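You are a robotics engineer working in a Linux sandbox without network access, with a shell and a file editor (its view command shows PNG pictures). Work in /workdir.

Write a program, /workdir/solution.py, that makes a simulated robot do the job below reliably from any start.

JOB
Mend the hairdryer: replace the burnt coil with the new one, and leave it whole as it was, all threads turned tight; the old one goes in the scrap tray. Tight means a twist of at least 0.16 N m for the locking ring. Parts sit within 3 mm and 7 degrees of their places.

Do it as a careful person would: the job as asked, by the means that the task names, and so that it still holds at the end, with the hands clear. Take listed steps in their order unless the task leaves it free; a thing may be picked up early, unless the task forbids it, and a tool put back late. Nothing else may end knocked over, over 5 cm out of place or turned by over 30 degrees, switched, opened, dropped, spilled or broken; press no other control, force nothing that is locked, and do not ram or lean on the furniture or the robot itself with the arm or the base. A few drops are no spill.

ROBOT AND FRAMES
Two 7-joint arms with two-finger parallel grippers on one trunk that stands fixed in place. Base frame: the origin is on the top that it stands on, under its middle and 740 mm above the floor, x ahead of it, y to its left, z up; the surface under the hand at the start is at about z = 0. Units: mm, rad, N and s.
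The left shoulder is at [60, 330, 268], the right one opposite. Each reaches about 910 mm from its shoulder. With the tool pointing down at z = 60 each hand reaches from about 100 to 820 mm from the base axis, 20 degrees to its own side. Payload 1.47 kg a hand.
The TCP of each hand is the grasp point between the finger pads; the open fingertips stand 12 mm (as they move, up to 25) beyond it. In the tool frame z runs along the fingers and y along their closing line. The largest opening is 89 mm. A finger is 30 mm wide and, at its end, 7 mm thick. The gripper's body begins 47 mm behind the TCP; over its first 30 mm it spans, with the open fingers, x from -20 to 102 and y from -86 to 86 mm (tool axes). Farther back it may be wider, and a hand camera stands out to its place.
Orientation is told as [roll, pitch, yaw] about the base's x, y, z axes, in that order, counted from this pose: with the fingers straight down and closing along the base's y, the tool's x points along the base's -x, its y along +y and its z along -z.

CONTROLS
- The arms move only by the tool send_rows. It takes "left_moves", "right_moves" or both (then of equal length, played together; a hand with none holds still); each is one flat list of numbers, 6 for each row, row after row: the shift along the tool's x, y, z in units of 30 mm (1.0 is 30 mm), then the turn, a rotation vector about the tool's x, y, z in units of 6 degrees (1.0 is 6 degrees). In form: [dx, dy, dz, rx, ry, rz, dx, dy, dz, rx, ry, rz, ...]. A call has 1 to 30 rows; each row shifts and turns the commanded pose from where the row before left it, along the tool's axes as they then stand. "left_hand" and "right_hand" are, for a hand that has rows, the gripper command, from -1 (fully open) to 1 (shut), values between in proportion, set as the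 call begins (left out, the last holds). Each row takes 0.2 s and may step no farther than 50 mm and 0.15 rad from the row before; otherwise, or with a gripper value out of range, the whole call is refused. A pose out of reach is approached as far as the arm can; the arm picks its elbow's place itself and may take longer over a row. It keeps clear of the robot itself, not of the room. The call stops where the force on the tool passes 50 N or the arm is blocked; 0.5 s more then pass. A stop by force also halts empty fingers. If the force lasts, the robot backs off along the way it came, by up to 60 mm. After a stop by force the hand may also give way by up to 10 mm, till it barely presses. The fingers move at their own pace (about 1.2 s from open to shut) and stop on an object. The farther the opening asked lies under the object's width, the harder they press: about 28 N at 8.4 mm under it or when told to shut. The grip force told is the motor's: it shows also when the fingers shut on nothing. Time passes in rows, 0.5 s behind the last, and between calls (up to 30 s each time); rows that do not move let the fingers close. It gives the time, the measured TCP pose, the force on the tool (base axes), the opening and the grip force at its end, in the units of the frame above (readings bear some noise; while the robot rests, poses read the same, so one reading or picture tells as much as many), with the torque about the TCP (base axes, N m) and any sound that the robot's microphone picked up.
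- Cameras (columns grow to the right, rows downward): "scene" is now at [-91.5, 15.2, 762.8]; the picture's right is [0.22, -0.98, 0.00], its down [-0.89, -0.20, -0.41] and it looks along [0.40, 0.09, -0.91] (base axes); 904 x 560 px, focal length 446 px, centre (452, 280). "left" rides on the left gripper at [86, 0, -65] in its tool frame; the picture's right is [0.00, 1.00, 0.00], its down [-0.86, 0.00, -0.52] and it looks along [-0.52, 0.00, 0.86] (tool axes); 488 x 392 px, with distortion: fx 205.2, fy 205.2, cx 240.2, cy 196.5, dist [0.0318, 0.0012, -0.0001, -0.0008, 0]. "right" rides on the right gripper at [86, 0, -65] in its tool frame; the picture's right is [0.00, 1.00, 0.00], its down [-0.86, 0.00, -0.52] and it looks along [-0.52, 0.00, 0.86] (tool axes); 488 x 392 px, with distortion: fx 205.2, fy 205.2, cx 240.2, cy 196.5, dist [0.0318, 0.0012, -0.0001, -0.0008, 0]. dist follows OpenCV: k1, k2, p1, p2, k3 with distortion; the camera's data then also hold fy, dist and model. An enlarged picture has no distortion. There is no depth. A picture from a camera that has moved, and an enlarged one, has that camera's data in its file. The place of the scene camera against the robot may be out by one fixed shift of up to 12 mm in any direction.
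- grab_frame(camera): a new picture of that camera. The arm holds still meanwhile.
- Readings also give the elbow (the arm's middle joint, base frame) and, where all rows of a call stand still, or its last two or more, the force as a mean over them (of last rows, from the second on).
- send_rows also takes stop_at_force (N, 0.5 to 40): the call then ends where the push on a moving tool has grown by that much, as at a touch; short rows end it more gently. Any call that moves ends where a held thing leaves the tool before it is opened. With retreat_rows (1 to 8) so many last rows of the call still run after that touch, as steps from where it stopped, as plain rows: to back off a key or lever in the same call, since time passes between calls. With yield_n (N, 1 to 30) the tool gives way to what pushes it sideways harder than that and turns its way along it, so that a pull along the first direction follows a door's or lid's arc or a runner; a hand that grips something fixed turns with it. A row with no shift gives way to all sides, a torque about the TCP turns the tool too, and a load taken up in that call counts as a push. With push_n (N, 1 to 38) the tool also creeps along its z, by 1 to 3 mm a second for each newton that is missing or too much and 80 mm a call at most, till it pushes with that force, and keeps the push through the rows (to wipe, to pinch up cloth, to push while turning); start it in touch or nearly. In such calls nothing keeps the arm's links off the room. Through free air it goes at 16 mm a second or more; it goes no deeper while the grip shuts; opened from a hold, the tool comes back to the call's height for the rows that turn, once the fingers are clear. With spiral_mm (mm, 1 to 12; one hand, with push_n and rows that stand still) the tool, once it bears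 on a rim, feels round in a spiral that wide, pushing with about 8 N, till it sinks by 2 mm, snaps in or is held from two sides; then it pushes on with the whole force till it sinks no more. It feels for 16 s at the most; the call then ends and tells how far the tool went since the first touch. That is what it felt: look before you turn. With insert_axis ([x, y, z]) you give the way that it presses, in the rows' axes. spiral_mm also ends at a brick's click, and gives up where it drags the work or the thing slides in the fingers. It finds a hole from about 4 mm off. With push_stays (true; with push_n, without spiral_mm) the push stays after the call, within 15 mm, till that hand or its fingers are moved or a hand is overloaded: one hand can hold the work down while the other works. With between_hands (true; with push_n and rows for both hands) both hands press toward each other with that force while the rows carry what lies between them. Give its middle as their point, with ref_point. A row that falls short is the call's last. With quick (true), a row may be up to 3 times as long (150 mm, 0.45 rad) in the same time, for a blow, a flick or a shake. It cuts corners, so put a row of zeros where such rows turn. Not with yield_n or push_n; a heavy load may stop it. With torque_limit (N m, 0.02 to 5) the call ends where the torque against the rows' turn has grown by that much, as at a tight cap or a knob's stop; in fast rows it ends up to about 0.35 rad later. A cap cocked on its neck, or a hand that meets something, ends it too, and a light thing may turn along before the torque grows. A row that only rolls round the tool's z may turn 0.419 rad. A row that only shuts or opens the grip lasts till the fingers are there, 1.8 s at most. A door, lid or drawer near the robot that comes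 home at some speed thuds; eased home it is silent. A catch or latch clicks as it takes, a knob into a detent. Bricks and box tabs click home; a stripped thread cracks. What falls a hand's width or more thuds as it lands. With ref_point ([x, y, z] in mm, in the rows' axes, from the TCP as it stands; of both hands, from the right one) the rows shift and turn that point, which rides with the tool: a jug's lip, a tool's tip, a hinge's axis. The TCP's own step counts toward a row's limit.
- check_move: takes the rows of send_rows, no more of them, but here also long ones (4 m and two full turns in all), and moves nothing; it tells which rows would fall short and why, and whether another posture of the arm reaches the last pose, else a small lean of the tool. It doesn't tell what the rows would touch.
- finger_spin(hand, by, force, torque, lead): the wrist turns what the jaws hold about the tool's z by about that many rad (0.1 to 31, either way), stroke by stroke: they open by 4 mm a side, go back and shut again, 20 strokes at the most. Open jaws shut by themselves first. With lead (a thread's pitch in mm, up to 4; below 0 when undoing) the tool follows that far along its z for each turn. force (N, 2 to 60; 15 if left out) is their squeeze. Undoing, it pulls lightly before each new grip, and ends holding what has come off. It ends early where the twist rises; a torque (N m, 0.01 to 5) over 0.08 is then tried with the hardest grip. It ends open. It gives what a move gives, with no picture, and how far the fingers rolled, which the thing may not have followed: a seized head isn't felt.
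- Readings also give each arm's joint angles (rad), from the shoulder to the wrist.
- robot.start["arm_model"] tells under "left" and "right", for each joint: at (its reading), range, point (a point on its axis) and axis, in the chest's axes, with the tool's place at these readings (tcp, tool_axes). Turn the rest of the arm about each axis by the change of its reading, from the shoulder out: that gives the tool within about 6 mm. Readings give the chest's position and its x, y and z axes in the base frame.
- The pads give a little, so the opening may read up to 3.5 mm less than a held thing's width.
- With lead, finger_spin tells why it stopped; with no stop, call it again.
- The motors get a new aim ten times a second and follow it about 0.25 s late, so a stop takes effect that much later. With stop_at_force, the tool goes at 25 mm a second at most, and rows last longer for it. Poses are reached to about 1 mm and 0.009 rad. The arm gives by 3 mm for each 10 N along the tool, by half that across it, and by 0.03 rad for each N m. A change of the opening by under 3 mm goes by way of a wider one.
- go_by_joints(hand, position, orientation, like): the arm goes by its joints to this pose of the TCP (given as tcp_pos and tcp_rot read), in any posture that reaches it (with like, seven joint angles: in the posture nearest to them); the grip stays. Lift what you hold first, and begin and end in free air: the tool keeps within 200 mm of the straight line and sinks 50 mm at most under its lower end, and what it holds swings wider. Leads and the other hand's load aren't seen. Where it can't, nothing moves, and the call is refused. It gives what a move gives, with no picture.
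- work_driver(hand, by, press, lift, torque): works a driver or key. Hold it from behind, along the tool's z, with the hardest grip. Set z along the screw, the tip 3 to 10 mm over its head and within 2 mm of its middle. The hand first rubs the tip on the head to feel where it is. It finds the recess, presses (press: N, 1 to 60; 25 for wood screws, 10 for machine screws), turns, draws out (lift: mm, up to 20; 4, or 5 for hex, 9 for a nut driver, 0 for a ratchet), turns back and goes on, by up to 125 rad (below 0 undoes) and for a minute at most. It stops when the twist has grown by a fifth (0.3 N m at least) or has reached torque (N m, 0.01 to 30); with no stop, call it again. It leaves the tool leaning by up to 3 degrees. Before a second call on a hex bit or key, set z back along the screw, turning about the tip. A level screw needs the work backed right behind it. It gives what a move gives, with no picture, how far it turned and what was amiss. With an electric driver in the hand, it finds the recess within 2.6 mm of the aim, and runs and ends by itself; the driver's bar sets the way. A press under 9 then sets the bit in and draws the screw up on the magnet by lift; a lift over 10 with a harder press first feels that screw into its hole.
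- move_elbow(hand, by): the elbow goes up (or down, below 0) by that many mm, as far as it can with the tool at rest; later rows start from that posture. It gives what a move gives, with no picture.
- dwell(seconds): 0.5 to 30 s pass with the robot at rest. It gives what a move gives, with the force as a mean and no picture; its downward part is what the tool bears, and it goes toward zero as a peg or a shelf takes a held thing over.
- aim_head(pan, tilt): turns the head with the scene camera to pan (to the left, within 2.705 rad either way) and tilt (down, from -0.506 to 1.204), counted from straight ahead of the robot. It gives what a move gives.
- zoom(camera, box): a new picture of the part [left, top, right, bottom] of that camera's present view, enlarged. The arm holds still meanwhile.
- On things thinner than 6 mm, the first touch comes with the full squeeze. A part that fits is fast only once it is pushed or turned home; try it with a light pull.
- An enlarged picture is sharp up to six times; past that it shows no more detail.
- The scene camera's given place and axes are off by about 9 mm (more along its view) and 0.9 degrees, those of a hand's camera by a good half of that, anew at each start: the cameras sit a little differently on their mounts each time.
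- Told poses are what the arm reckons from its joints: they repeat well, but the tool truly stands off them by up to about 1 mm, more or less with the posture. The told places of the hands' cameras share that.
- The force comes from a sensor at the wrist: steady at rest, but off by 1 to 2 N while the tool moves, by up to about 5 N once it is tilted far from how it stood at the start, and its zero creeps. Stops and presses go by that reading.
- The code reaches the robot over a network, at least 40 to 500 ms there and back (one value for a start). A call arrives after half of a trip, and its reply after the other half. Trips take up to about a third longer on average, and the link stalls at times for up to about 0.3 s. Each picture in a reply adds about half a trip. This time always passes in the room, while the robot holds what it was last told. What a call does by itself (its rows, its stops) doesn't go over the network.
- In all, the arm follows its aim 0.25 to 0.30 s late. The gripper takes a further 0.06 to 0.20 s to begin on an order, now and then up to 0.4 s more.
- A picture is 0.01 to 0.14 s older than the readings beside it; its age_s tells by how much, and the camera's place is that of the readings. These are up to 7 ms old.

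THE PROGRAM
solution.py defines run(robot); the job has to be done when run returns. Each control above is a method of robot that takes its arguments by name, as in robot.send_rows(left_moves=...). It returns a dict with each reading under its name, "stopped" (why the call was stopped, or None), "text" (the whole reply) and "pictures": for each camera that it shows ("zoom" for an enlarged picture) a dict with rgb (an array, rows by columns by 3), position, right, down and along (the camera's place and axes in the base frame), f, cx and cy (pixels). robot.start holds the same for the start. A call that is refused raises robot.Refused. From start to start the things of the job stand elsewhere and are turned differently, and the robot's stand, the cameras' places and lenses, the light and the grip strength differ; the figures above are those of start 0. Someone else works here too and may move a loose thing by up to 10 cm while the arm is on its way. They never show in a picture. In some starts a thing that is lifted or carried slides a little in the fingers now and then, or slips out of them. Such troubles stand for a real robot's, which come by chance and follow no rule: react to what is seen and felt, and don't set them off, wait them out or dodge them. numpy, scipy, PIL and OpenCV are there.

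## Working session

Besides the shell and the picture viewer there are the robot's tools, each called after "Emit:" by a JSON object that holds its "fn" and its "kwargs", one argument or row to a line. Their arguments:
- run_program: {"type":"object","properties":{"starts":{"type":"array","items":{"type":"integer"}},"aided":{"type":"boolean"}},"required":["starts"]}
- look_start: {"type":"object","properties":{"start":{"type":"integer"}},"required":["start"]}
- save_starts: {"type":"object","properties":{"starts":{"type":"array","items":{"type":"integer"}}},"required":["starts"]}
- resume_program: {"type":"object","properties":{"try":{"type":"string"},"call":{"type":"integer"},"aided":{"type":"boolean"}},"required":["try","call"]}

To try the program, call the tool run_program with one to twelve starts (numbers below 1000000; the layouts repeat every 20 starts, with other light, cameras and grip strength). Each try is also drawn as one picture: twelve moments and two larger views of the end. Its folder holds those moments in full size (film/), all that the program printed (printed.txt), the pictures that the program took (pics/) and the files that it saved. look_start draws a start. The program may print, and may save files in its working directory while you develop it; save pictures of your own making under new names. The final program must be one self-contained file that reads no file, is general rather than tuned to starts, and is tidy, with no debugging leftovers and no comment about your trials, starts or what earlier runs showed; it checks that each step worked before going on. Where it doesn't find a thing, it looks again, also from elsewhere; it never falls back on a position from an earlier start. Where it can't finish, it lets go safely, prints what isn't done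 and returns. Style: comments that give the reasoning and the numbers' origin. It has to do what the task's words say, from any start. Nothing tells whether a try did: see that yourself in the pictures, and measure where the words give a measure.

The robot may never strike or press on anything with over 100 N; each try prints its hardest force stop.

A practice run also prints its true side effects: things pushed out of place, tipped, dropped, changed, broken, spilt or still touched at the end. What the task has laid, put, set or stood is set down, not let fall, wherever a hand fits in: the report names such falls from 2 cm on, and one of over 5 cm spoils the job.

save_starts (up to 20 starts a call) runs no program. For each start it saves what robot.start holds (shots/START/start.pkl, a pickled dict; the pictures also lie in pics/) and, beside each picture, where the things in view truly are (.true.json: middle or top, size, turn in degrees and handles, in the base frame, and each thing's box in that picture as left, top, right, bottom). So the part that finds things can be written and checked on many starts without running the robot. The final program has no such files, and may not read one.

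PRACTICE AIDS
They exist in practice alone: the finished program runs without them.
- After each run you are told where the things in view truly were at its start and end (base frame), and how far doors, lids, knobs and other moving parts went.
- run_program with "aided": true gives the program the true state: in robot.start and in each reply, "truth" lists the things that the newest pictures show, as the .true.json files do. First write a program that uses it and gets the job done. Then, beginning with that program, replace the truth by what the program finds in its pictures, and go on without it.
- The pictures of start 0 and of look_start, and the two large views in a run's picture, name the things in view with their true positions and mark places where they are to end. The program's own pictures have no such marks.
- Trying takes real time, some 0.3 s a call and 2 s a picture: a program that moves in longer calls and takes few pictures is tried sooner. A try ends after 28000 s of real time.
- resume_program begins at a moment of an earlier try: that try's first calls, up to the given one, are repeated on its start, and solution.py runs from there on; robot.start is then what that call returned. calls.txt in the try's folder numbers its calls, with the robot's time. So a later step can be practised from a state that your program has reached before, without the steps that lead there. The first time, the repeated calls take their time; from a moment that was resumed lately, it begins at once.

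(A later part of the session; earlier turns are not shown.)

```bash
cd /workdir && ls && ls dev && wc -l src/main.py dev/main_v39.py && ls runs | tail -20
```

```text
__pycache__
dev
pics
runs
shots
solution.py
src
start0
after.sh
build.sh
c1.py
c2.py
c3.py
collect.py
d1.py
d2.py
d3.py
ds.py
e1.py
e2.py
e3.py
e4.py
ed.py
lg.py
lib.py
m.py
main_v22.py
main_v27.py
main_v32.py
main_v38.py
main_v39.py
mk.sh
mock.py
mont.py
r1.py
r2.py
r3.py
reach.py
st.py
t1.py
t2.py
t3.py
t4.py
t5.py
t6.py
t7.py
t8.py
tl.sh
try.py
util.py
v.py
wrap.py
  1365 src/main.py
  1287 dev/main_v39.py
  2652 total
038_start52
038_start53
038_start54
038_start55
038_start56
039_start57
039_start58
039_start59
039_start60
039_start61
039_start62
039_start63
039_start64
039_start65
039_start66
039_start68
040_start3
040_start7
040_start8
040_start9
```

```bash
cd /workdir && sed -n 1,420p src/main.py
```

```text
"""Replace the burnt coil of a hairdryer and close it again.

The dryer stands nose down in a fixture. From the top: the rear shell, held by a locking ring; under
it the fan, motor and heat shield, which lift out as one stack; under those the coil. The left arm
does all the work, and the right one stands aside. Units: mm, degrees, N, N m; base frame.
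"""
from collections import defaultdict, namedtuple
from functools import lru_cache, partial
from itertools import product

import cv2
import numpy as np
from scipy.ndimage import maximum_filter1d
from scipy.optimize import least_squares
from scipy.spatial.transform import Rotation


class Trouble(Exception):
    """The job cannot go on."""


class Mishap(Trouble):
    """A part is not where it should be; taking it up again may put that right."""


def rotation(rotvec):
    return Rotation.from_rotvec(rotvec).as_matrix()


def heading(degrees):
    return np.array([np.cos(np.radians(degrees)), np.sin(np.radians(degrees))])


def bearing(vector):
    return np.degrees(np.arctan2(vector[1], vector[0]))


def wrap(degrees):
    return (degrees + 180) % 360 - 180


def apart(a, b):
    """Distance between two points as seen from above."""
    return np.hypot(a[0] - b[0], a[1] - b[1])


# ---------------------------------------------------------------------------------------- seeing

class View:
    """A picture with its camera. `mount` is the camera's true shift and turn against the told one."""

    def __init__(self, picture, mount):
        told = np.column_stack([picture[key] for key in ("right", "down", "along")])
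        self.picture = picture
        self.origin = picture["position"] + told @ mount[:3]
        self.axes = told @ rotation(mount[3:])
        self.rgb = picture["rgb"].astype(np.float32)
        self.size = np.array(self.rgb.shape[1::-1])
        self.focal = np.array([picture["f"], picture.get("fy", picture["f"])])
        self.centre = np.array([picture["cx"], picture["cy"]]) - 0.5
        self.dist = picture.get("dist", np.zeros(5))

    def local(self, points):
        return (np.asarray(points) - self.origin) @ self.axes

    def pixel(self, points):
        local = self.local(points)
        depth = np.maximum(local[..., 2], 1e-3)
        x, y = local[..., 0] / depth, local[..., 1] / depth
        k1, k2, p1, p2 = self.dist[:4]
        rr = np.minimum(x * x + y * y, 9)  # far outside the picture the lens model means nothing
        gain = 1 + k1 * rr + k2 * rr * rr
        bent = np.stack([x * gain + 2 * p1 * x * y + p2 * (rr + 2 * x * x),
                         y * gain + p1 * (rr + 2 * y * y) + 2 * p2 * x * y], axis=-1)
        return self.centre + self.focal * bent

    def at_height(self, point, z):
        """Where the line of sight through `point` passes the height z."""
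        ray = np.asarray(point) - self.origin
        return self.origin + ray * (z - self.origin[2]) / ray[2]

    def plan(self, centre, reach, step):
        """The level plane through `centre` drawn to scale: colours, places, and what is in view."""
        ticks = np.arange(-round(reach / step), round(reach / step) + 1) * step
        x, y = np.meshgrid(centre[0] + ticks, centre[1] + ticks)
        points = np.dstack([x, y, np.full_like(x, centre[2])])
        pixels = self.pixel(points).astype(np.float32)
        seen = ((pixels >= 0) & (pixels <= self.size - 1)).all(axis=-1)
        rgb = cv2.remap(self.rgb, pixels, None, cv2.INTER_LINEAR, borderMode=cv2.BORDER_REPLICATE)
        return rgb, points, seen


# A pattern is a flat face drawn to scale: shade(x, y) is 1 where it is light, 0 where it is dark and
# nan where it does not matter. Matching is by normalised correlation, so exposure and tint drop out.
Pattern = namedtuple("Pattern", "shade radius step channel angles sure")
# What has no telling face is matched as a solid of revolution, its foot tilted up by `tilt`. Its sections
# are (start, end, radius, shade), counted toward the foot from the point that is to be found.
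Solid = namedtuple("Solid", "sections tilt channel table sure")
Hit = namedtuple("Hit", "score point angle")


def grille_shade(x, y):
    """The rear shell's top: light bars every 4 mm from r = 3.7, and a rim from r = 22 to 25."""
    r = np.hypot(x, y)
    return np.where(r < 24.7, (r > 22) | (r > 2) & (np.abs((r - 1.7) % 4 - 2) < 0.9), np.nan)


def star_shade(x, y):
    """A coil's top: three crossed mica plates, 1.8 mm thick."""
    off = np.min([np.abs(x * s - y * c) for c, s in map(heading, (0, 60, 120))], axis=0)
    return np.where((np.hypot(x, y) < 15) & (off < 2.6), off < 0.9, np.nan)


def hub_shade(x, y):
    """The fan's top: hub and rim. The blades between them may stand any way."""
    r = np.hypot(x, y)
    light = (r > 2.2) & (r < 6) | (r > 17.7) & (r < 19)
    return np.where((r < 7.5) | (r > 16) & (r < 20), light, np.nan)


def mouth_shade(x, y):
    """The heat shield without the motor: a light rim round a dark bore."""
    r = np.hypot(x, y)
    return np.select([r < 10, r < 17.2, r < 20.5, r < 24], [np.nan, 0, 1, 0.5], np.nan)


def leaflet_shade(x, y):
    """The leaflet's front edge, 420 mm long, with the card at x > 0 and bare table before it."""
    card = (x > 0) & (np.abs(y) < 210)
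    return np.where((x > -40) & (x < np.where(np.abs(y) < 200, 25, 0)) & (np.abs(y) < 240)
                    | (x >= 0) & (x < 15) & (np.abs(y) > 225) & (np.abs(y) < 260), card, np.nan)


def solid_shade(solid, eye, x, y):
    """A solid as a camera at `eye` sees it, foot toward +x, with 7 mm of table round it.
    Each line of sight is followed down till it meets one of the sections."""
    c, s = heading(solid.tilt)
    drawn, margin = np.full_like(x, np.nan), np.zeros(x.shape, bool)
    for height in np.arange(-45, 33, 2):
        ahead, aside = x + (eye[0] - x) * height / eye[2], y + (eye[1] - y) * height / eye[2]
        along, off_axis = c * ahead + s * height, np.hypot(aside, c * height - s * ahead)
        for start, end, radius, shade in solid.sections:
            outside = np.maximum(np.abs(along - (start + end) / 2) - (end - start) / 2, off_axis - radius)
            drawn[outside < 0] = shade
            margin |= outside < 7
    return np.where(margin & np.isnan(drawn), solid.table, drawn)


def lightness(rgb):
    return np.log(rgb[..., 1] + 20)


def sootiness(rgb):
    """Lightness of black things: what shines through their gaps counts no more than their lit edges."""
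    return np.log(np.minimum(rgb[..., 1], 40) + 10)


def blackness(rgb):
    return -np.log(np.clip(rgb.max(axis=-1), 30, 80))


def yellowness(rgb):
    """High for mica and copper, but not for the red tray."""
    return np.clip(np.log((rgb[..., 1] + 10) / (rgb[..., 2] + 10)), -0.05, 0.25)


def orangeness(rgb):
    return (rgb[..., 0] - rgb[..., 2]) / 100


def redness(rgb):
    return np.log((rgb[..., 0] + 10) / (rgb[..., 1] + 10))


def warmth(rgb):
    """Red against blue, counted from the table's, which is the coolest large surface in view."""
    ratio = np.log((rgb[..., 0] + 10) / (rgb[..., 2] + 10))
    return ratio - np.percentile(ratio, 25)


def creaminess(rgb):
    return np.clip(warmth(rgb), 0, 0.3)


# A match is sure midway between the score of a thing that is there and that of a chance likeness.
SURE = 0.38  # for a finely drawn face these are 0.5 or more, and under 0.25
SURE_STAR = 0.47  # the plates of a coil on its side look a little like its star
SURE_ROUND = 0.66  # any dark spot looks half like a bore, and any light one like the motor's top
SURE_OUTLINE = 0.73  # an outline says less than a face: a fingertip of the hand scores up to 0.7
GRILLE = Pattern(grille_shade, 25, 0.4, lightness, (0,), SURE)
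STAR = Pattern(star_shade, 15, 0.4, lightness, range(0, 60, 4), SURE_STAR)
BURNT_STAR = STAR._replace(channel=sootiness)
HUB = Pattern(hub_shade, 20, 0.4, orangeness, (0,), SURE)
MOUTH = Pattern(mouth_shade, 24, 0.5, lightness, (0,), SURE_ROUND)
LEAFLET = Pattern(leaflet_shade, 265, 5, creaminess, range(-36, 37, 3), SURE)
# The motor from its top: shaft, the steel body's face and side, black flange, spigot. Toppled, it lies
# on the edges of body and flange, and is found and gripped at the flange.
MOTOR_TOP = Solid(((0, 16, 2, 0.4), (16, 18, 11, 1), (18, 38, 11, 0.2), (38, 42, 20.5, 0)),
                  -90, lightness, 0.5, SURE_ROUND)
MOTOR_SIDE = Solid(((-24, -2, 11, 1), (-2, 2, 20.5, 0), (2, 6, 16.5, 0)), 23, lightness, 0.7, SURE_OUTLINE)
SHIELD_SIDE = Solid(((-27.5, 27.5, 20.5, 1),), 0, creaminess, 0, SURE_OUTLINE)
COIL_SIDE = Solid(((-27, 23, 16.5, 1), (23, 27, 20.5, 1)), 0, yellowness, 0, SURE_OUTLINE)  # body, disc
BURNT_SIDE = COIL_SIDE._replace(channel=blackness)


@lru_cache(maxsize=200)
def stencil(shade, radius, step, angle):
    """A pattern turned by `angle` as zero-mean weights and their mask, drawn 3 x finer for smooth edges."""
    cells = 2 * int(np.ceil(radius / step)) + 1
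    ticks = (np.arange(3 * cells) - (3 * cells - 1) / 2) * step / 3
    x, y = np.meshgrid(ticks, ticks)
    c, s = heading(angle)
    drawn = shade(c * x + s * y, c * y - s * x).reshape(cells, 3, cells, 3).mean(axis=(1, 3))
    mask = np.isfinite(drawn)
    weights = np.where(mask, drawn - drawn[mask].mean(), 0)
    return (weights / np.linalg.norm(weights)).astype(np.float32), mask.astype(np.float32)


def match(view, pattern, near, reach):
    """The best place of a level pattern within `reach` of the point `near`, at that point's height."""
    if isinstance(pattern, Solid):
        return match_solid(view, pattern, near, reach)
    rgb, points, _ = view.plan(near, reach + pattern.radius + pattern.step, pattern.step)
    image = pattern.channel(rgb).astype(np.float32)
    image -= image.mean()
    best = Hit(-1, np.asarray(near), 0)
    for angle in pattern.angles:
        weights, mask = stencil(pattern.shade, pattern.radius, pattern.step, angle)
        fit, total, squares = (cv2.matchTemplate(a, b, cv2.TM_CCORR)
                               for a, b in ((image, weights), (image, mask), (image * image, mask)))
        # The added grain of 3 % keeps blank areas from scoring by chance.
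        spread = np.maximum(squares - total ** 2 / mask.sum(), 0) + mask.sum() * 0.03 ** 2
        score = fit / np.sqrt(spread)
        row, col = np.unravel_index(score[1:-1, 1:-1].argmax(), np.subtract(score.shape, 2))
        peak = score[row:row + 3, col:col + 3]
        if peak[1, 1] > best.score:
            between = [np.clip(0.5 * (a - c) / min(a - 2 * b + c, -1e-6), -1, 1)
                       for a, b, c in (peak[1], peak[:, 1])]
            point = points[row + 1 + len(mask) // 2, col + 1 + len(mask) // 2]
            best = Hit(float(peak[1, 1]), point + np.r_[between, 0] * pattern.step, angle)
    return best


def match_by_size(view, pattern, near, reach, span):
    """Like match, but the height is free by `span` either way and follows from the apparent size."""
    step = 0.02 * (view.origin[2] - near[2])  # 2 % of size shifts a rim by a quarter of its width
    count = np.ceil(span / step)
    hit = max((match(view, pattern, view.at_height(near, near[2] + k * step), reach)
               for k in np.arange(-count, count + 1)), key=lambda h: h.score)
    return max((match(view, pattern, view.at_height(hit.point, hit.point[2] + k * step), 2)
                for k in np.linspace(-1, 1, 9)), key=lambda h: h.score)


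def match_solid(view, solid, near, reach):
    """Like match; the hit's angle is the way to the foot. How a solid looks depends on where it is,
    so it is drawn anew for the place of a first, rough hit."""
    def best(near, reach, step, angles):
        eyes = ((view.origin - near) @ rotation([0, 0, np.radians(angle)]) for angle in angles)
        drawings = (Pattern(partial(solid_shade, solid, eye), 54, step, solid.channel, (angle,), solid.sure)
                    for eye, angle in zip(eyes, angles))
        return max((match(view, drawing, near, reach) for drawing in drawings), key=lambda hit: hit.score)

    if solid.tilt == -90:
        return best(best(near, reach, 2, [0]).point, 4, 0.7, [0])
    rough = best(near, reach, 3, np.arange(0, 360, 15))
    return best(rough.point, 8, 1.5, rough.angle + np.r_[-12:13:3, 168:193:3])


class Plan:
    """A level plane drawn to scale, its colours counted from the table's."""
    STEP = 3

    def __init__(self, view, centre, reach):
        rgb, self.points, self.seen = view.plan(centre, reach, self.STEP)
        logs = np.log(cv2.GaussianBlur(rgb, (3, 3), 0) + 10)
        ratio = logs[..., 0] - logs[..., 2]
        coolest = self.seen & (ratio <= np.percentile(ratio[self.seen], 50))
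        logs -= np.median(logs[coolest], axis=0)
        # Warmth: plate -0.12, table 0, white 0.22, card 0.3, and copper, gold or red over 0.5.
        self.warm = logs[..., 0] - logs[..., 2]
        self.red = logs[..., 0] - logs[..., 1]
        self.light = logs[..., 1]

    def blobs(self, mask, least_area, join=0):
        """The patches of `mask` as arrays of xy, largest first; gaps up to `join` wide are bridged."""
        mask = (mask & self.seen).astype(np.uint8)
        bridge = np.ones((join // self.STEP | 1,) * 2, np.uint8)
        count, labels = cv2.connectedComponents(cv2.morphologyEx(mask, cv2.MORPH_CLOSE, bridge))
        found = [self.points[(labels == k) & (mask > 0)][:, :2] for k in range(1, count)]
        return sorted((xy for xy in found if len(xy) * self.STEP ** 2 >= least_area), key=len, reverse=True)

    def is_bare(self, xy, radius):
        """Whether nothing but table shows within `radius` of xy."""
        disc = np.linalg.norm(self.points[..., :2] - xy[:2], axis=-1) < radius
        table = self.seen & (np.abs(self.warm) < 0.09) & (np.abs(self.light) < 0.5)
        return disc.any() and table[disc].mean() > 0.98


def rectangle(xy):
    """Middle, length, width and direction of the smallest rectangle round these points."""
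    middle, (a, b), angle = cv2.minAreaRect(xy.astype(np.float32))
    return (np.array(middle), a, b, angle) if a > b else (np.array(middle), b, a, angle + 90)


# ---------------------------------------------------------------------------------------- moving
# A pose is [x, y, z, yaw, lean]. The jaws always close level. With a lean the fingers point toward
# the yaw, which takes the camera down. The yaw is not wrapped: it keeps count of the wrist's turn.

SHOULDER = np.array([60.0, 330.0])  # of the left arm
STRAIGHT_DOWN = np.diag([-1.0, 1.0, -1.0])
FULL_GAP = 89.0
OUT_OF_REACH = "out of reach"


def tool_axes(pose):
    return rotation([0, 0, np.radians(pose[3])]) @ STRAIGHT_DOWN @ rotation([0, -np.radians(pose[4]), 0])


def drawn_back(pose, distance):
    """The pose `distance` back along the fingers."""
    return np.r_[pose[:3] - distance * tool_axes(pose)[:, 2], pose[3:]]


def at_height(pose, z):
    return np.r_[pose[:2], z, pose[3:]]


def straight(start, end, step=40.0, turn_step=7.5):
    """Poses from start to end, one for each row (the robot allows 50 mm and 8.6 degrees)."""
    change = end - start
    count = int(np.ceil(max(np.linalg.norm(change[:3]) / step, np.hypot(*change[3:]) / turn_step, 1e-6)))
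    return [start + change * k / count for k in range(1, count + 1)]


def round_shoulder(start, end, pace):
    """Like straight, but on an arc round the shoulder, so that the hand never comes too near it."""
    polar = [np.r_[apart(p, SHOULDER), bearing(p[:2] - SHOULDER), p[2:]] for p in (start, end)]
    change = polar[1] - polar[0]
    length = np.linalg.norm([change[0], np.radians(change[1]) * max(polar[0][0], polar[1][0]), change[2]])
    count = int(np.ceil(max(length / 36, np.hypot(*change[3:]) / 7.5, 1e-6) / pace))
    steps = [polar[0] + change * k / count for k in range(1, count + 1)]
    return [np.r_[SHOULDER + p[0] * heading(p[1]), p[2:]] for p in steps]


class Arm:
    """Turns poses into the robot's relative rows."""

    def __init__(self, robot, side):
        self.robot, self.side = robot, side
        self.reply = robot.start
        self.gap_asked = FULL_GAP
        joints = self.read("joint angles")
        self.pose = np.r_[0, 0, 0, 180 + np.degrees(joints[6] - joints[0] - joints[2]), 0]
        self.take_stock()

    def read(self, name):
        return np.array(self.reply[f"{self.side}_{name}"], float)

    @property
    def position(self):
        return self.read("tcp_pos")

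    @property
    def axes(self):
        return Rotation.from_euler("xyz", self.read("tcp_rot")).as_matrix() @ STRAIGHT_DOWN

    @property
    def gap(self):
        return float(self.read("finger_gap"))

    def take_stock(self):
        """Go on from the measured pose, as the robot does after a stop."""
        self.aim = self.position, self.axes
        _, across, along = self.axes.T
        yaw = self.pose[3] + wrap(bearing(across) - 90 - self.pose[3])
        self.pose = np.r_[self.position, yaw, bearing([-along[2], along[:2] @ heading(yaw)])]

    def rows(self, poses):
        """The rows through these poses, and the aim that they leave. The robot drops the tiniest
        steps, so they are dropped here too and made up for in later rows."""
        position, axes = self.aim
        numbers = []
        for pose in poses:
            turn = Rotation.from_matrix(axes.T @ tool_axes(pose)).as_rotvec(degrees=True)
            row = np.r_[(pose[:3] - position) @ axes / 30, turn / 6].round(3)
            row[np.abs(row) < 0.003] = 0
            position, axes = position + axes @ row[:3] * 30, axes @ rotation(np.radians(row[3:] * 6))
            numbers += row.tolist()
        return {f"{self.side}_moves": numbers}, (position, axes)

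    def can_follow(self, poses):
        thinned = poses[::-((len(poses) + 29) // 30)][::-1]  # a check takes 30 rows, but also long ones
        return "every row is in reach" in self.robot.check_move(**self.rows(thinned)[0])["text"]

    def follow(self, poses, loaded=False, **options):
        """Go through the poses. Returns why the robot stopped short, or None."""
        for first in range(0, len(poses), 30):
            part = poses[first:first + 30]
            moves, aim = self.rows(part)
            self.reply = self.robot.send_rows(**moves, **options)
            if self.reply["stopped"] or OUT_OF_REACH in self.reply["text"]:
                self.take_stock()
                return self.reply["stopped"] or OUT_OF_REACH
            self.aim, self.pose = aim, part[-1]
            if not loaded:
                # The robot's own aim is never told. Each reading lies within 1 mm of it, so drawing
                # ours part of the way toward the readings keeps the two from drifting apart.
                turn = Rotation.from_matrix(aim[1].T @ self.axes).as_rotvec()
                self.aim = aim[0] + 0.4 * (self.position - aim[0]), aim[1] @ rotation(0.4 * turn)
        return None

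    def move(self, pose, step=40.0, **options):
        return self.follow(straight(self.pose, pose, step), **options)

    def set_gap(self, gap):
        self.gap_asked = gap
        self.reply = self.robot.send_rows(**{f"{self.side}_moves": [0.0] * 6,
                                             f"{self.side}_hand": 1 - 2 * gap / FULL_GAP})

    def feel_for_hole(self, force, width):
```

```bash
cd /workdir && sed -n 420,900p src/main.py
```

```text
    def feel_for_hole(self, force, width):
        self.reply = self.robot.send_rows(**{f"{self.side}_moves": [0.0] * 12}, push_n=force, spiral_mm=width)
        self.take_stock()


# ---------------------------------------------------------------------------------------- keeping clear

CLEARANCE = 12  # covers the head camera's error about where things stand
Box = namedtuple("Box", "middle axes half rounding")


def block(xy, direction, length, width, height):
    return Box(np.r_[xy[:2], height / 2], rotation([0, 0, np.radians(direction)]),
               np.array([length, width, height]) / 2, 0)


def post(xy, radius, height):
    """An upright round thing. Its rounded top is raised so that it covers the real edge."""
    core = max(height - radius / 2, 0)
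    return Box(np.r_[xy[:2], core / 2], np.eye(3), np.array([0, 0, core / 2]), radius)


def hand_balls(gap):
    """Balls [x, y, z, radius] in the tool frame that cover fingers, knuckles, camera, body and wrist."""
    side = gap / 2
    jaw = [(0, side + 3, 10, 15), (0, side + 8, -15, 17), (0, side + 22, -45, 20), (0, side + 15, -75, 25)]
    return np.array(jaw + [(x, -y, z, r) for x, y, z, r in jaw]
                    + [(86, 0, -70, 28), (55, 0, -110, 35), (0, 0, -95, 48), (0, 0, -150, 55),
                       (0, 0, -200, 60), (0, 0, -250, 80), (-70, 0, -270, 75)], float)


def room(poses, balls, boxes):
    """The least distance between the balls, carried through these poses, and the boxes."""
    centres = np.array([pose[:3] + balls[:, :3] @ tool_axes(pose).T for pose in poses])
    least = np.inf
    for box in boxes:
        outside = np.maximum(np.abs((centres - box.middle) @ box.axes) - box.half, 0)
        least = min(least, (np.linalg.norm(outside, axis=-1) - box.rounding - balls[:, 3]).min())
    return least


# ---------------------------------------------------------------------------------------- the bench

# The parts' own measures. face: the look of its top, and top: that face's height over the foot. side: its
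# look when toppled. width: where it is gripped. radius: the largest. hold: the TCP's height over the foot,
# as deep as the dryer and the palm allow. depth: how far below the TCP it may reach if it slides in the
# fingers. seat: the foot's height in the dryer. snag: the least that it stands higher there when it has
# caught on a rim. period: of its symmetry.
Part = namedtuple("Part", "name face top side width radius hold depth seat snag period")
SHELL = Part("rear shell", GRILLE, 78, None, 50, 31, 65, 103, 75, 28, 360)  # the loose ring hangs on it
OLD_COIL = Part("burnt coil", BURNT_STAR, 54, BURNT_SIDE, 33, 21, 57, 78, 45, 21, 60)
NEW_COIL = OLD_COIL._replace(name="new coil", face=STAR, side=COIL_SIDE)
SHIELD = Part("heat shield", MOUTH, 55, SHIELD_SIDE, 41, 21, 53, 75, 49, 22, 360)
MOTOR = Part("motor", MOTOR_TOP, 46, MOTOR_SIDE, 22, 21, 34, 54, 100, 2.5, 360)
FAN = Part("fan", HUB, 15, None, 38, 19, 25, 45, 130, 10, 360)
# These three only rest on one another. They travel as one stack, the jaws on shield and motor at once,
# but a slip can part them.
STACK = SHIELD._replace(name="motor stack", face=HUB, top=96, side=None)
FANLESS = SHIELD._replace(name="shield with the motor", face=MOTOR_TOP, top=97, side=None)
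BLOWER = MOTOR._replace(name="motor with the fan", face=HUB, top=45, side=None, width=41, hold=25)
GROUPS = {STACK: (SHIELD, MOTOR, FAN), FANLESS: (SHIELD, MOTOR), BLOWER: (MOTOR, FAN)}
PALM_ON_STACK = 50.5  # the TCP's height over the stack's foot when the palm rests on the motor's shaft
LYING_AXIS, LYING_HOLD = 19.5, 30  # heights of a toppled part's middle, and of the TCP that grips it

# How a part is held: the width between the jaws, and the TCP's height and lean for setting it down.
Hold = namedtuple("Hold", "width height lean")

RIM = 75  # height of the front shell's rim
TRAY_LENGTH, TRAY_WIDTH, TRAY_FLOOR, TRAY_RIM = 130, 110, 4, 30
WORK_AREA = np.array([300.0, 180.0, 0.0]), 480  # middle and reach of the table before the robot
RIGHT_REST = np.array([270.0, -250.0, 480.0, -20.0, 0.0])  # high up, before its own shoulder
LOOKOUT = np.array([370.0, 400.0, 350.0, 225.0, 0.0])  # here the left arm hides least from the head
SECOND_LOOKOUT = np.array([420.0, 120.0, 390.0, 150.0, 0.0])  # and from here it hides other places
OPEN_MIDDLE = np.array([220.0, 50.0])  # by way of this place the hand gets round the head's mast
CRAMPED = 200  # with the wrist nearer to the shoulder than this, the elbow is folded nearly to its end
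WRIST = 250  # how far it lies behind the TCP
LEANS = (0, 14, 21, 30, 45)  # a leaning hand reaches nearer to the shoulder
HEAD_TILT = 1.145
FAR, NEAR, CLOSE = 140, 90, 46  # the TCP's heights over a part for a first look, a second and a last
CARRY = 42  # parts are carried this high: over the tray's rim, yet with no long way to fall


class Bench:
    """Knows what stands where, and takes the left hand about without touching any of it."""

    def __init__(self, robot):
        self.robot = robot
        self.arm = Arm(robot, "left")
        self.arm_at_start = self.arm.position, self.arm.axes
        self.mounts = {"scene": np.zeros(6), "left": np.zeros(6)}
        self.head_view = self.table = None  # the head camera's latest picture, and the plan drawn from it
        self.axis = None  # xy of the dryer
        self.handle = None  # the direction of its handle
        self.leaflet, self.bystanders = [], []  # boxes
        self.tray = None  # middle, length, width, direction
        self.feet = {}  # where each part stands
        self.facing = {}  # which way its pattern lay when it was last seen
        self.toppled = set()
        self.held = self.hold = None  # the part in the hand, and how it is held
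        self.failed_grips = []

    # ------------------------------------------------------------------ pictures

    def picture(self, camera):
        return View(self.robot.grab_frame(camera=camera)["pictures"][camera], self.mounts[camera])

    def zoom(self, camera, point, reach):
        """An enlarged picture that shows `reach` mm round the point."""
        whole = self.head_view if camera == "scene" else self.hand_view()
        half = np.clip(reach * whole.focal[1] / whole.local(point)[2], whole.size[1] / 12, whole.size[1] / 2)
        half = half * whole.size / whole.size[1]
        middle = np.clip(whole.pixel(point), half, whole.size - half)
        box = np.r_[middle - half, middle + half].round().astype(int).tolist()
        return View(self.robot.zoom(camera=camera, box=box)["pictures"]["zoom"], self.mounts[camera])

    def hand_view(self):
        """The hand camera as it stands now, without taking a picture."""
        picture = dict(self.robot.start["pictures"]["left"])
        position, axes = self.arm_at_start
        turn = self.arm.axes @ axes.T
        picture["position"] = self.arm.position + turn @ (picture["position"] - position)
        picture.update({key: turn @ picture[key] for key in ("right", "down", "along")})
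        return View(picture, self.mounts["left"])

    def head_looks(self):
        """Take fresh pictures of the table for as long as the caller asks, each from elsewhere."""
        for lookout, pan in ((LOOKOUT, 0.22), (SECOND_LOOKOUT, 0.65), (LOOKOUT, -0.25)):
            self.travel(lookout)
            self.robot.aim_head(pan=pan, tilt=HEAD_TILT)
            self.head_view = self.picture("scene")
            self.table = Plan(self.head_view, *WORK_AREA)
            yield self.head_view

    # ------------------------------------------------------------------ finding things

    def survey(self):
        right = Arm(self.robot, "right")
        right.pose[3] = wrap(right.pose[3])
        for arm, pose in ((right, RIGHT_REST), (self.arm, LOOKOUT)):
            stop = arm.move(at_height(arm.pose, max(arm.pose[2], LOOKOUT[2]))) or arm.move(pose)
            if stop:
                raise Trouble(f"the {arm.side} arm cannot get out of the head camera's way: {stop}")
        if not any(self.find_dryer() and self.calibrate() for _ in self.head_looks()):
            raise Trouble("the dryer is not in sight")
        self.look_round()
        if self.tray is None:
            self.find_tray(self.axis)
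        if NEW_COIL not in self.feet:
            self.find([NEW_COIL], [np.r_[self.axis + 150 * heading(self.handle + 180), 0]])

    def find_dryer(self):
        """The fixture's plate is the only thing bluer than the table, but for its print on the leaflet."""
        plates = self.table.blobs((self.table.warm < -0.05) & (self.table.light < -0.3), 1500, join=24)
        for plate in plates[:4]:
            middle, _, _, direction = rectangle(plate)
            near = np.r_[middle, SHELL.seat + SHELL.top]
            hit = match_by_size(self.zoom("scene", near, 150), GRILLE, near, 130, 25)
            if hit.score > SURE:
                self.axis = self.head_view.at_height(hit.point, near[2])[:2]
                self.handle = direction + 180 * (heading(direction) @ (middle - self.axis) < 0)
                return True
        return False

    def calibrate(self):
        """Find the hand camera's mount and the dryer's axis together, from the grille at its known
        height: seen from opposite sides the mount's error changes sign, and its size gives the range."""
        top = np.r_[self.axis, SHELL.seat + SHELL.top]
        outward = bearing(self.axis - SHOULDER)
        sightings = []
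        for height, yaw, reach in ((FAR, 80, 45), (CLOSE, 80, 20), (CLOSE, 260, 25)):
            self.travel(np.r_[top[:2], top[2] + height, outward + yaw, 0])
            view = self.zoom("left", top, reach + 30)
            hit = match_by_size(view, GRILLE, top, reach, 20)
            if hit.score < SURE:
                return False
            sightings.append((view.picture, view.local(hit.point)))
            top = np.r_[hit.point[:2], top[2]]

        def misfit(guess):
            errors = [guess[:3] / 5, guess[3:6] / 0.01]  # the mount is told to be off by about this much
            for picture, seen in sightings:
                due = View(picture, guess[:6]).local(np.r_[guess[6:], top[2]])
                errors += [(seen[:2] * due[2] / seen[2] - due[:2]) / 0.3, [(seen[2] / due[2] - 1) / 0.01]]
            return np.concatenate(errors)

        fit = least_squares(misfit, np.r_[np.zeros(6), top[:2]])
        if fit.cost > 25:  # about ten times what these errors should add up to
            return False
        # The head camera saw the same grille: its miss there holds for the rest of the table too.
        self.mounts["scene"][:3] = np.r_[fit.x[6:] - self.axis, 0] @ self.head_view.axes
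        self.mounts["left"], self.axis = fit.x[:6], fit.x[6:]
        self.feet.update({part: np.r_[self.axis, part.seat] for part in (SHELL, STACK, OLD_COIL)})
        return True

    def look_round(self):
        """Note with the head camera what stands round the closed dryer; someone may have moved it."""
        view = next(self.head_looks())
        facing = [angle + round(self.handle) + 90 for angle in LEAFLET.angles]  # it stands along the fixture
        edge = match(view, LEAFLET._replace(angles=facing), np.r_[self.axis, 0], 350)
        if edge.score > SURE:
            # Its front rises by 265 over a depth of 97; the box is the slab behind that face.
            axes = rotation([0, 0, np.radians(edge.angle)]) @ rotation([0, np.radians(20), 0])
            self.leaflet = [Box(edge.point + axes @ [40, 0, 141], axes, np.array([40, 215, 141]), 0)]
        self.tray = tray_in(view, *WORK_AREA) or self.tray
        self.bystanders = []
        for middle in small_warm_things(view):
            near = np.r_[middle, NEW_COIL.top]
            hit = match(self.zoom("scene", near, 60), STAR, near, 30)
            if hit.score > SURE:
                self.feet[NEW_COIL] = np.r_[hit.point[:2], 0]
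            else:
                self.bystanders.append(post(middle, 25, 45))

    def find_tray(self, near):
        """Look at the tray from above, till it is found right under the hand."""
        def places():
            yield near
            for view in self.head_looks():
                tray = tray_in(view, *WORK_AREA)
                if tray:
                    yield tray[0]
            yield from round_about(near, 200)

        for place in places():
            for _ in range(4):
                tray = self.hover(place, 220) and tray_in(self.picture("left"), place, 220)
                if not tray:
                    break
                self.tray = tray
                if apart(tray[0], place) < 30:
                    return
                place = tray[0]
        raise Trouble("the scrap tray is not in sight")

    def in_tray(self, foot):
        middle, length, width, direction = self.tray
        along, across = (abs((foot[:2] - middle) @ heading(direction + turn)) for turn in (0, 90))
        return along < length / 2 - 15 and across < width / 2 - 15

    def look_for(self, part, foot, reach):
        """Look with the hand camera for the part's top, and note where it stands."""
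        top = foot + [0, 0, part.top]
        view = self.zoom("left", top, reach + 25 + 20 * isinstance(part.face, Solid))
        hit = match(view, part.face, top, reach)
        if hit.score < part.face.sure or part in (OLD_COIL, NEW_COIL) and coil_at(view, hit.point) is not part:
            return False
        self.feet[part], self.facing[part] = np.r_[hit.point[:2], foot[2]], hit.angle
        self.toppled.discard(part)
        self.bystanders = [box for box in self.bystanders if apart(box.middle, hit.point) > 25]  # that was it
        return True

    def look_again(self, part):
        """A like face at another height seems to shift and to shrink as the camera comes nearer."""
        foot = self.feet.pop(part)
        return self.hover(foot, part.top + NEAR) and self.look_for(part, foot, 5)

    def look_for_toppled(self, part, near):
        """Follow a part that is on its side till it has stopped rolling, and note how it lies."""
        middle = np.r_[near[:2], LYING_AXIS]
        for _ in range(12):
            hit = match(self.zoom("left", middle, 140), part.side, middle, 115)
            if hit.score < part.side.sure or not self.is_vacant(hit.point, part):
                return False
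            if apart(hit.point, middle) < 1.5:
                foot = np.r_[hit.point[:2], 0]
                # Seen at a slant, an upright part has much the same outline; its top tells them apart.
                if not (self.look_for(part, foot, 60) and self.look_again(part)):
                    self.feet[part], self.facing[part] = foot, hit.angle
                    self.toppled.add(part)
                return True
            middle = hit.point
            self.hover(middle, part.top + FAR)
            self.robot.dwell(seconds=2)
        return False

    def is_vacant(self, xy, part, space=10):
        """Whether all else that is known keeps that far from this place."""
        return room([np.r_[xy[:2], 25, 0, 0]], np.zeros((1, 4)), self.obstacles(part)) > space

    def scan_for(self, parts):
        """Places where enlarged pictures of the head camera show something like these parts, best first."""
        looks = [(part.face, part.top) for part in parts] + [(part.side, LYING_AXIS) for part in parts]
        hits = []
        for y, x in product((110, 330, -110, 550), (90, 310, 530)):
            view = self.zoom("scene", np.array([x, y, parts[0].top / 2]), 160)
            for look, height in looks:
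                hit = look and match(view, look, np.array([x, y, height]), 115)
                if hit and (height != LYING_AXIS or self.is_vacant(hit.point, parts[0])):
                    hits.append((hit.score / look.sure, *hit.point[:2]))
        # A half hidden part scores low, and the hand camera has the last word anyway.
        return [np.array([x, y, 0]) for likeness, x, y in sorted(hits, reverse=True)[:5] if likeness > 0.65]

    def find(self, parts, likely):
        """Find one of these parts, which all have the same lowest piece, and return it. The hand camera
        looks from above: at the likely places, else anywhere on the table."""
        def places():
            yield from likely
            for _ in self.head_looks():
                yield from self.scan_for(parts)
            yield from (np.r_[xy, 0] for xy in round_about(likely[-1], 160))

        expected = parts[0] in self.feet and parts[0] not in self.toppled
        for foot in places():
            inside = foot[2] == parts[0].seat
            for part in parts:
                if not self.hover(foot, foot[2] + parts[0].top + (CLOSE if inside else FAR)):
                    break
                seen = self.look_for(part, foot, 8 if inside else 115)
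                if seen and (inside or expected or self.look_again(part)):
                    return part
                if part.side and not inside and self.look_for_toppled(part, foot):
                    return part
        raise Trouble(f"the {parts[-1].name} is not to be seen anywhere")

    def parts_of(self, whole):
        """The parts in which it now is, from the bottom up."""
        return sorted((part for part in self.feet if pieces(part)[0] in pieces(whole)), key=lambda p: p.seat)

    # ------------------------------------------------------------------ getting about

    def in_dryer(self, part):
        return bool(self.feet[part][2] == part.seat)

    def is_seated(self, part):
        """The camera looks at a slant, so a part that sits too high seems to be off the axis too."""
        return self.in_dryer(part) and apart(self.feet[part], self.axis) < 4

    def dryer_height(self, but=None):
        return max([RIM] + [part.seat + part.top for part in self.feet
                            if part not in (but, self.held) and self.in_dryer(part)])

    def loose_things(self, but=None):
        boxes = [block(foot, self.facing[part], part.top, 2 * part.radius, 2 * part.radius)
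                 if part in self.toppled else post(foot, part.radius, foot[2] + part.top)
                 for part, foot in self.feet.items() if part not in (but, self.held) and not self.in_dryer(part)]
        if self.tray:
            middle, length, width, direction = self.tray
            boxes += [block(middle + out / 2 * heading(direction + turn), direction + turn, 4, wall, TRAY_RIM)
                      for turn, out, wall in zip(range(0, 360, 90), (length, width) * 2, (width, length) * 2)]
        return boxes + self.leaflet + self.bystanders

    def obstacles(self, but=None):
        if not self.feet:
            return []
        fixture = block(self.axis + 95 * heading(self.handle), self.handle, 140, 70, 66)
        head_post = block(np.array([5, 0]), 0, 110, 70, 135)
        return self.loose_things(but) + [post(self.axis, 28, self.dryer_height(but)), fixture, head_post]

    def route(self, pose, via, low):
        """The way there through free air: straight up, across, and down. It runs at one height that
        clears everything, or else low, rising only over what stands in the way."""
        arm, part = self.arm, self.held
        balls = hand_balls(arm.gap)
        if part:
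            drop = np.arange(part.depth - part.radius - 10, -1, -15)
            balls = np.vstack([balls, [(0, 0, z, part.radius) for z in drop]])
        stations = [arm.pose] + ([] if via is None else [np.r_[via, (arm.pose + pose)[2:4] / 2, 0]]) + [pose]
        level = [p for start, end in zip(stations, stations[1:])
                 for p in round_shoulder(at_height(start, 0), at_height(end, 0), 0.5 if part else 1)]
        boxes = self.obstacles()
        ends = arm.pose[2], pose[2]
        choices = (max(ends) if not low else part.hold + CARRY if part else min(ends)) + np.arange(0, 250, 10)
        heights = [next((z for z in choices if room([at_height(p, z)], balls, boxes) > CLEARANCE), choices[-1])
                   for p in level]
        heights = maximum_filter1d(heights, 3 if low else 2 * len(level))
        path = [arm.pose]
        for corner in [at_height(arm.pose, max(heights[0], arm.pose[2]))] + list(map(at_height, level, heights)):
            if np.abs(corner - path[-1]).max() > 1:
                path += straight(path[-1], corner, 25 if part else 40, 8)
        return path[1:] + straight(path[-1], pose, 25)

    def is_holding(self):
        return abs(self.arm.gap - self.hold.width) < 2.5

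    def check_hold(self):
        if self.held and not self.is_holding():
            raise Mishap(f"the {self.held.name} slipped from the fingers")

    def go(self, pose, onward=()):
        """Go there if the arm can, and could go on through `onward`. Returns whether it did."""
        for via, low in product((None, OPEN_MIDDLE), (True, False) if self.held else (False, True)):
            path = self.route(pose, via, low)
            if self.arm.can_follow(path + list(onward)):
                stop = self.arm.follow(path)
                self.check_hold()
                if not stop:
                    return True
                if stop != OUT_OF_REACH:
                    raise Trouble(f"the arm stopped on its way: {stop}")
        return False

    def travel(self, pose):
        """Go to a pose in the open, if need be by rising and turning to the middle of the table first."""
        halfway = np.r_[OPEN_MIDDLE, 300, 150, 0]
        if not (self.go(pose) or self.go(halfway) and self.go(pose)):
            raise Trouble("the arm finds no way")

    def hover(self, xy, z):
        """Bring the hand, fingers down, over xy. The camera looks toward the yaw, so where the robot's
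        body is in the way it can also look from farther back."""
        middle = bearing(xy[:2] - SHOULDER) + 180  # of the wrist's range
        options = [(back + (abs(twist) + abs(middle + twist - self.arm.pose[3])) / 4,
                    np.r_[xy[:2] - back * heading(middle + twist), z, middle + twist, 0])
                   for back in (0, 60, 120) for twist in range(-120, 121, 40)]
        balls, boxes = hand_balls(self.arm.gap), self.obstacles()
        return any(apart(pose, SHOULDER) > CRAMPED and room([pose], balls, boxes) > CLEARANCE and self.go(pose)
                   for _, pose in sorted(options, key=lambda option: option[0]))

    def merit(self, pose, gap, boxes):
        """How good a grip is. Room round the hand counts most; with too little, the merit is None."""
        balls = hand_balls(gap)
        space = room([pose], balls, boxes)
        twist = abs(pose[3] - bearing(pose[:2] - SHOULDER) - 180)  # of the wrist, from its middle
        # Balls and boxes stand out from the real things, and the last 30 mm go by feel.
        if twist > 125 or space < -14 or room([drawn_back(pose, 30), drawn_back(pose, 60)], balls, boxes) < 0:
            return None
        cramp = max(CRAMPED - apart(drawn_back(pose, WRIST), SHOULDER), 0)
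        failed = sum(np.abs(pose - other).max() < 20 for other in self.failed_grips)
        return min(space, 25) + 4 * min(space, 0) - 3 * cramp - 50 * failed - twist / 30

    def grips(self, part, foot, holds, best_yaw=None):
        """Poses of the hand, each with its hold, for the part at `foot`; the best first."""
        boxes = self.loose_things(part) if foot[2] == part.seat else self.obstacles(part)
        first = bearing(foot[:2] - SHOULDER) if best_yaw is None else best_yaw
        options = []
        for hold, turn in product(holds, range(-540, 541, 15)):
            pose = np.r_[foot[:2], foot[2] + hold.height, first + turn, hold.lean]
            bonus = -max(hold.lean, 25) * (hold.lean > 0)
            if best_yaw is not None:
                period = 360 if hold.height == LYING_HOLD else part.period
                bonus -= np.sqrt(min(turn % period, -turn % period)) * 2.5 + abs(turn) / 20
            options.append((self.merit(pose, hold.width + 24, boxes), bonus, pose, hold))
        return best_first(options)

    def side_grips(self, part):
        """The same for a toppled part: across it, or else end to end.

        Held across, it is upright once the hand has leaned over by 95 degrees (the motor: 113). Wrist and
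        camera clear the table from -48 to 35. That is enough: a coil or the shield rocks onto its foot
        from up to 36 degrees off, and the squat motor from 45.
        """
        foot, boxes, footward = self.feet[part], self.obstacles(part), self.facing[part]
        across = next(2 * radius for _, end, radius, _ in part.side.sections if end > 0)
        to_foot = part.side.sections[-1][1]
        righting = {} if part is OLD_COIL else {(0, 35): -48, (0, 25): -48, (180, -48): 35}  # lean afterward
        options = []
        for turn, lean, shift in product(range(-360, 541, 90), (0, 25, 35, -48), (0, 11, 18)):
            if (turn % 180 == 0) != (shift > 0) or part.side.tilt and not shift:
                continue
            pose = np.r_[foot[:2] - shift * heading(footward), LYING_HOLD, footward + turn, lean]
            hold, bonus = Hold(across if shift else part.top, LYING_HOLD, lean), -abs(lean) / 2
            if (turn % 360, lean) in righting:
                hold, bonus = Hold(across, max(to_foot + shift, 27), righting[turn % 360, lean]), abs(lean)
            options.append((self.merit(pose, hold.width + 16, boxes), bonus - shift / 10, pose, hold))
        return best_first(options)

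    def approach(self, grips, before):
        """Go to before(pose) for the first of the grips that can be reached; returns that grip, or None."""
        for pose, hold in grips:
            beyond = at_height(pose, pose[2] - 6)
            # Near its limits the arm's posture counts, so the last stretch is checked again from there.
            if self.go(before(pose), [beyond]) and self.arm.can_follow(straight(self.arm.pose, beyond, 5)):
                return pose, hold
        return None

    def free_spots(self, part):
        """Bare places on the table with room for the hand round them, the nearest first."""
        for space in (85, 60):  # room for the open jaws turned any way, or at least some way
            for distance, side in product(range(120, 420, 20), sorted(range(-180, 180, 10), key=abs)):
                spot = np.r_[self.axis + distance * heading(self.handle + 180 + side), 0]
                if (CRAMPED + 30 < apart(spot, SHOULDER) < 620 and self.is_vacant(spot, part, space)
                        and self.table.is_bare(spot, 40)):
                    yield spot

    def tray_spots(self):
        """The middle of the tray, and after that a place on its most open side."""
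        middle = self.tray[0]
        return [np.r_[middle + shift * heading(bearing(OPEN_MIDDLE - middle)), TRAY_FLOOR] for shift in (0, 25)]


def pieces(part):
```

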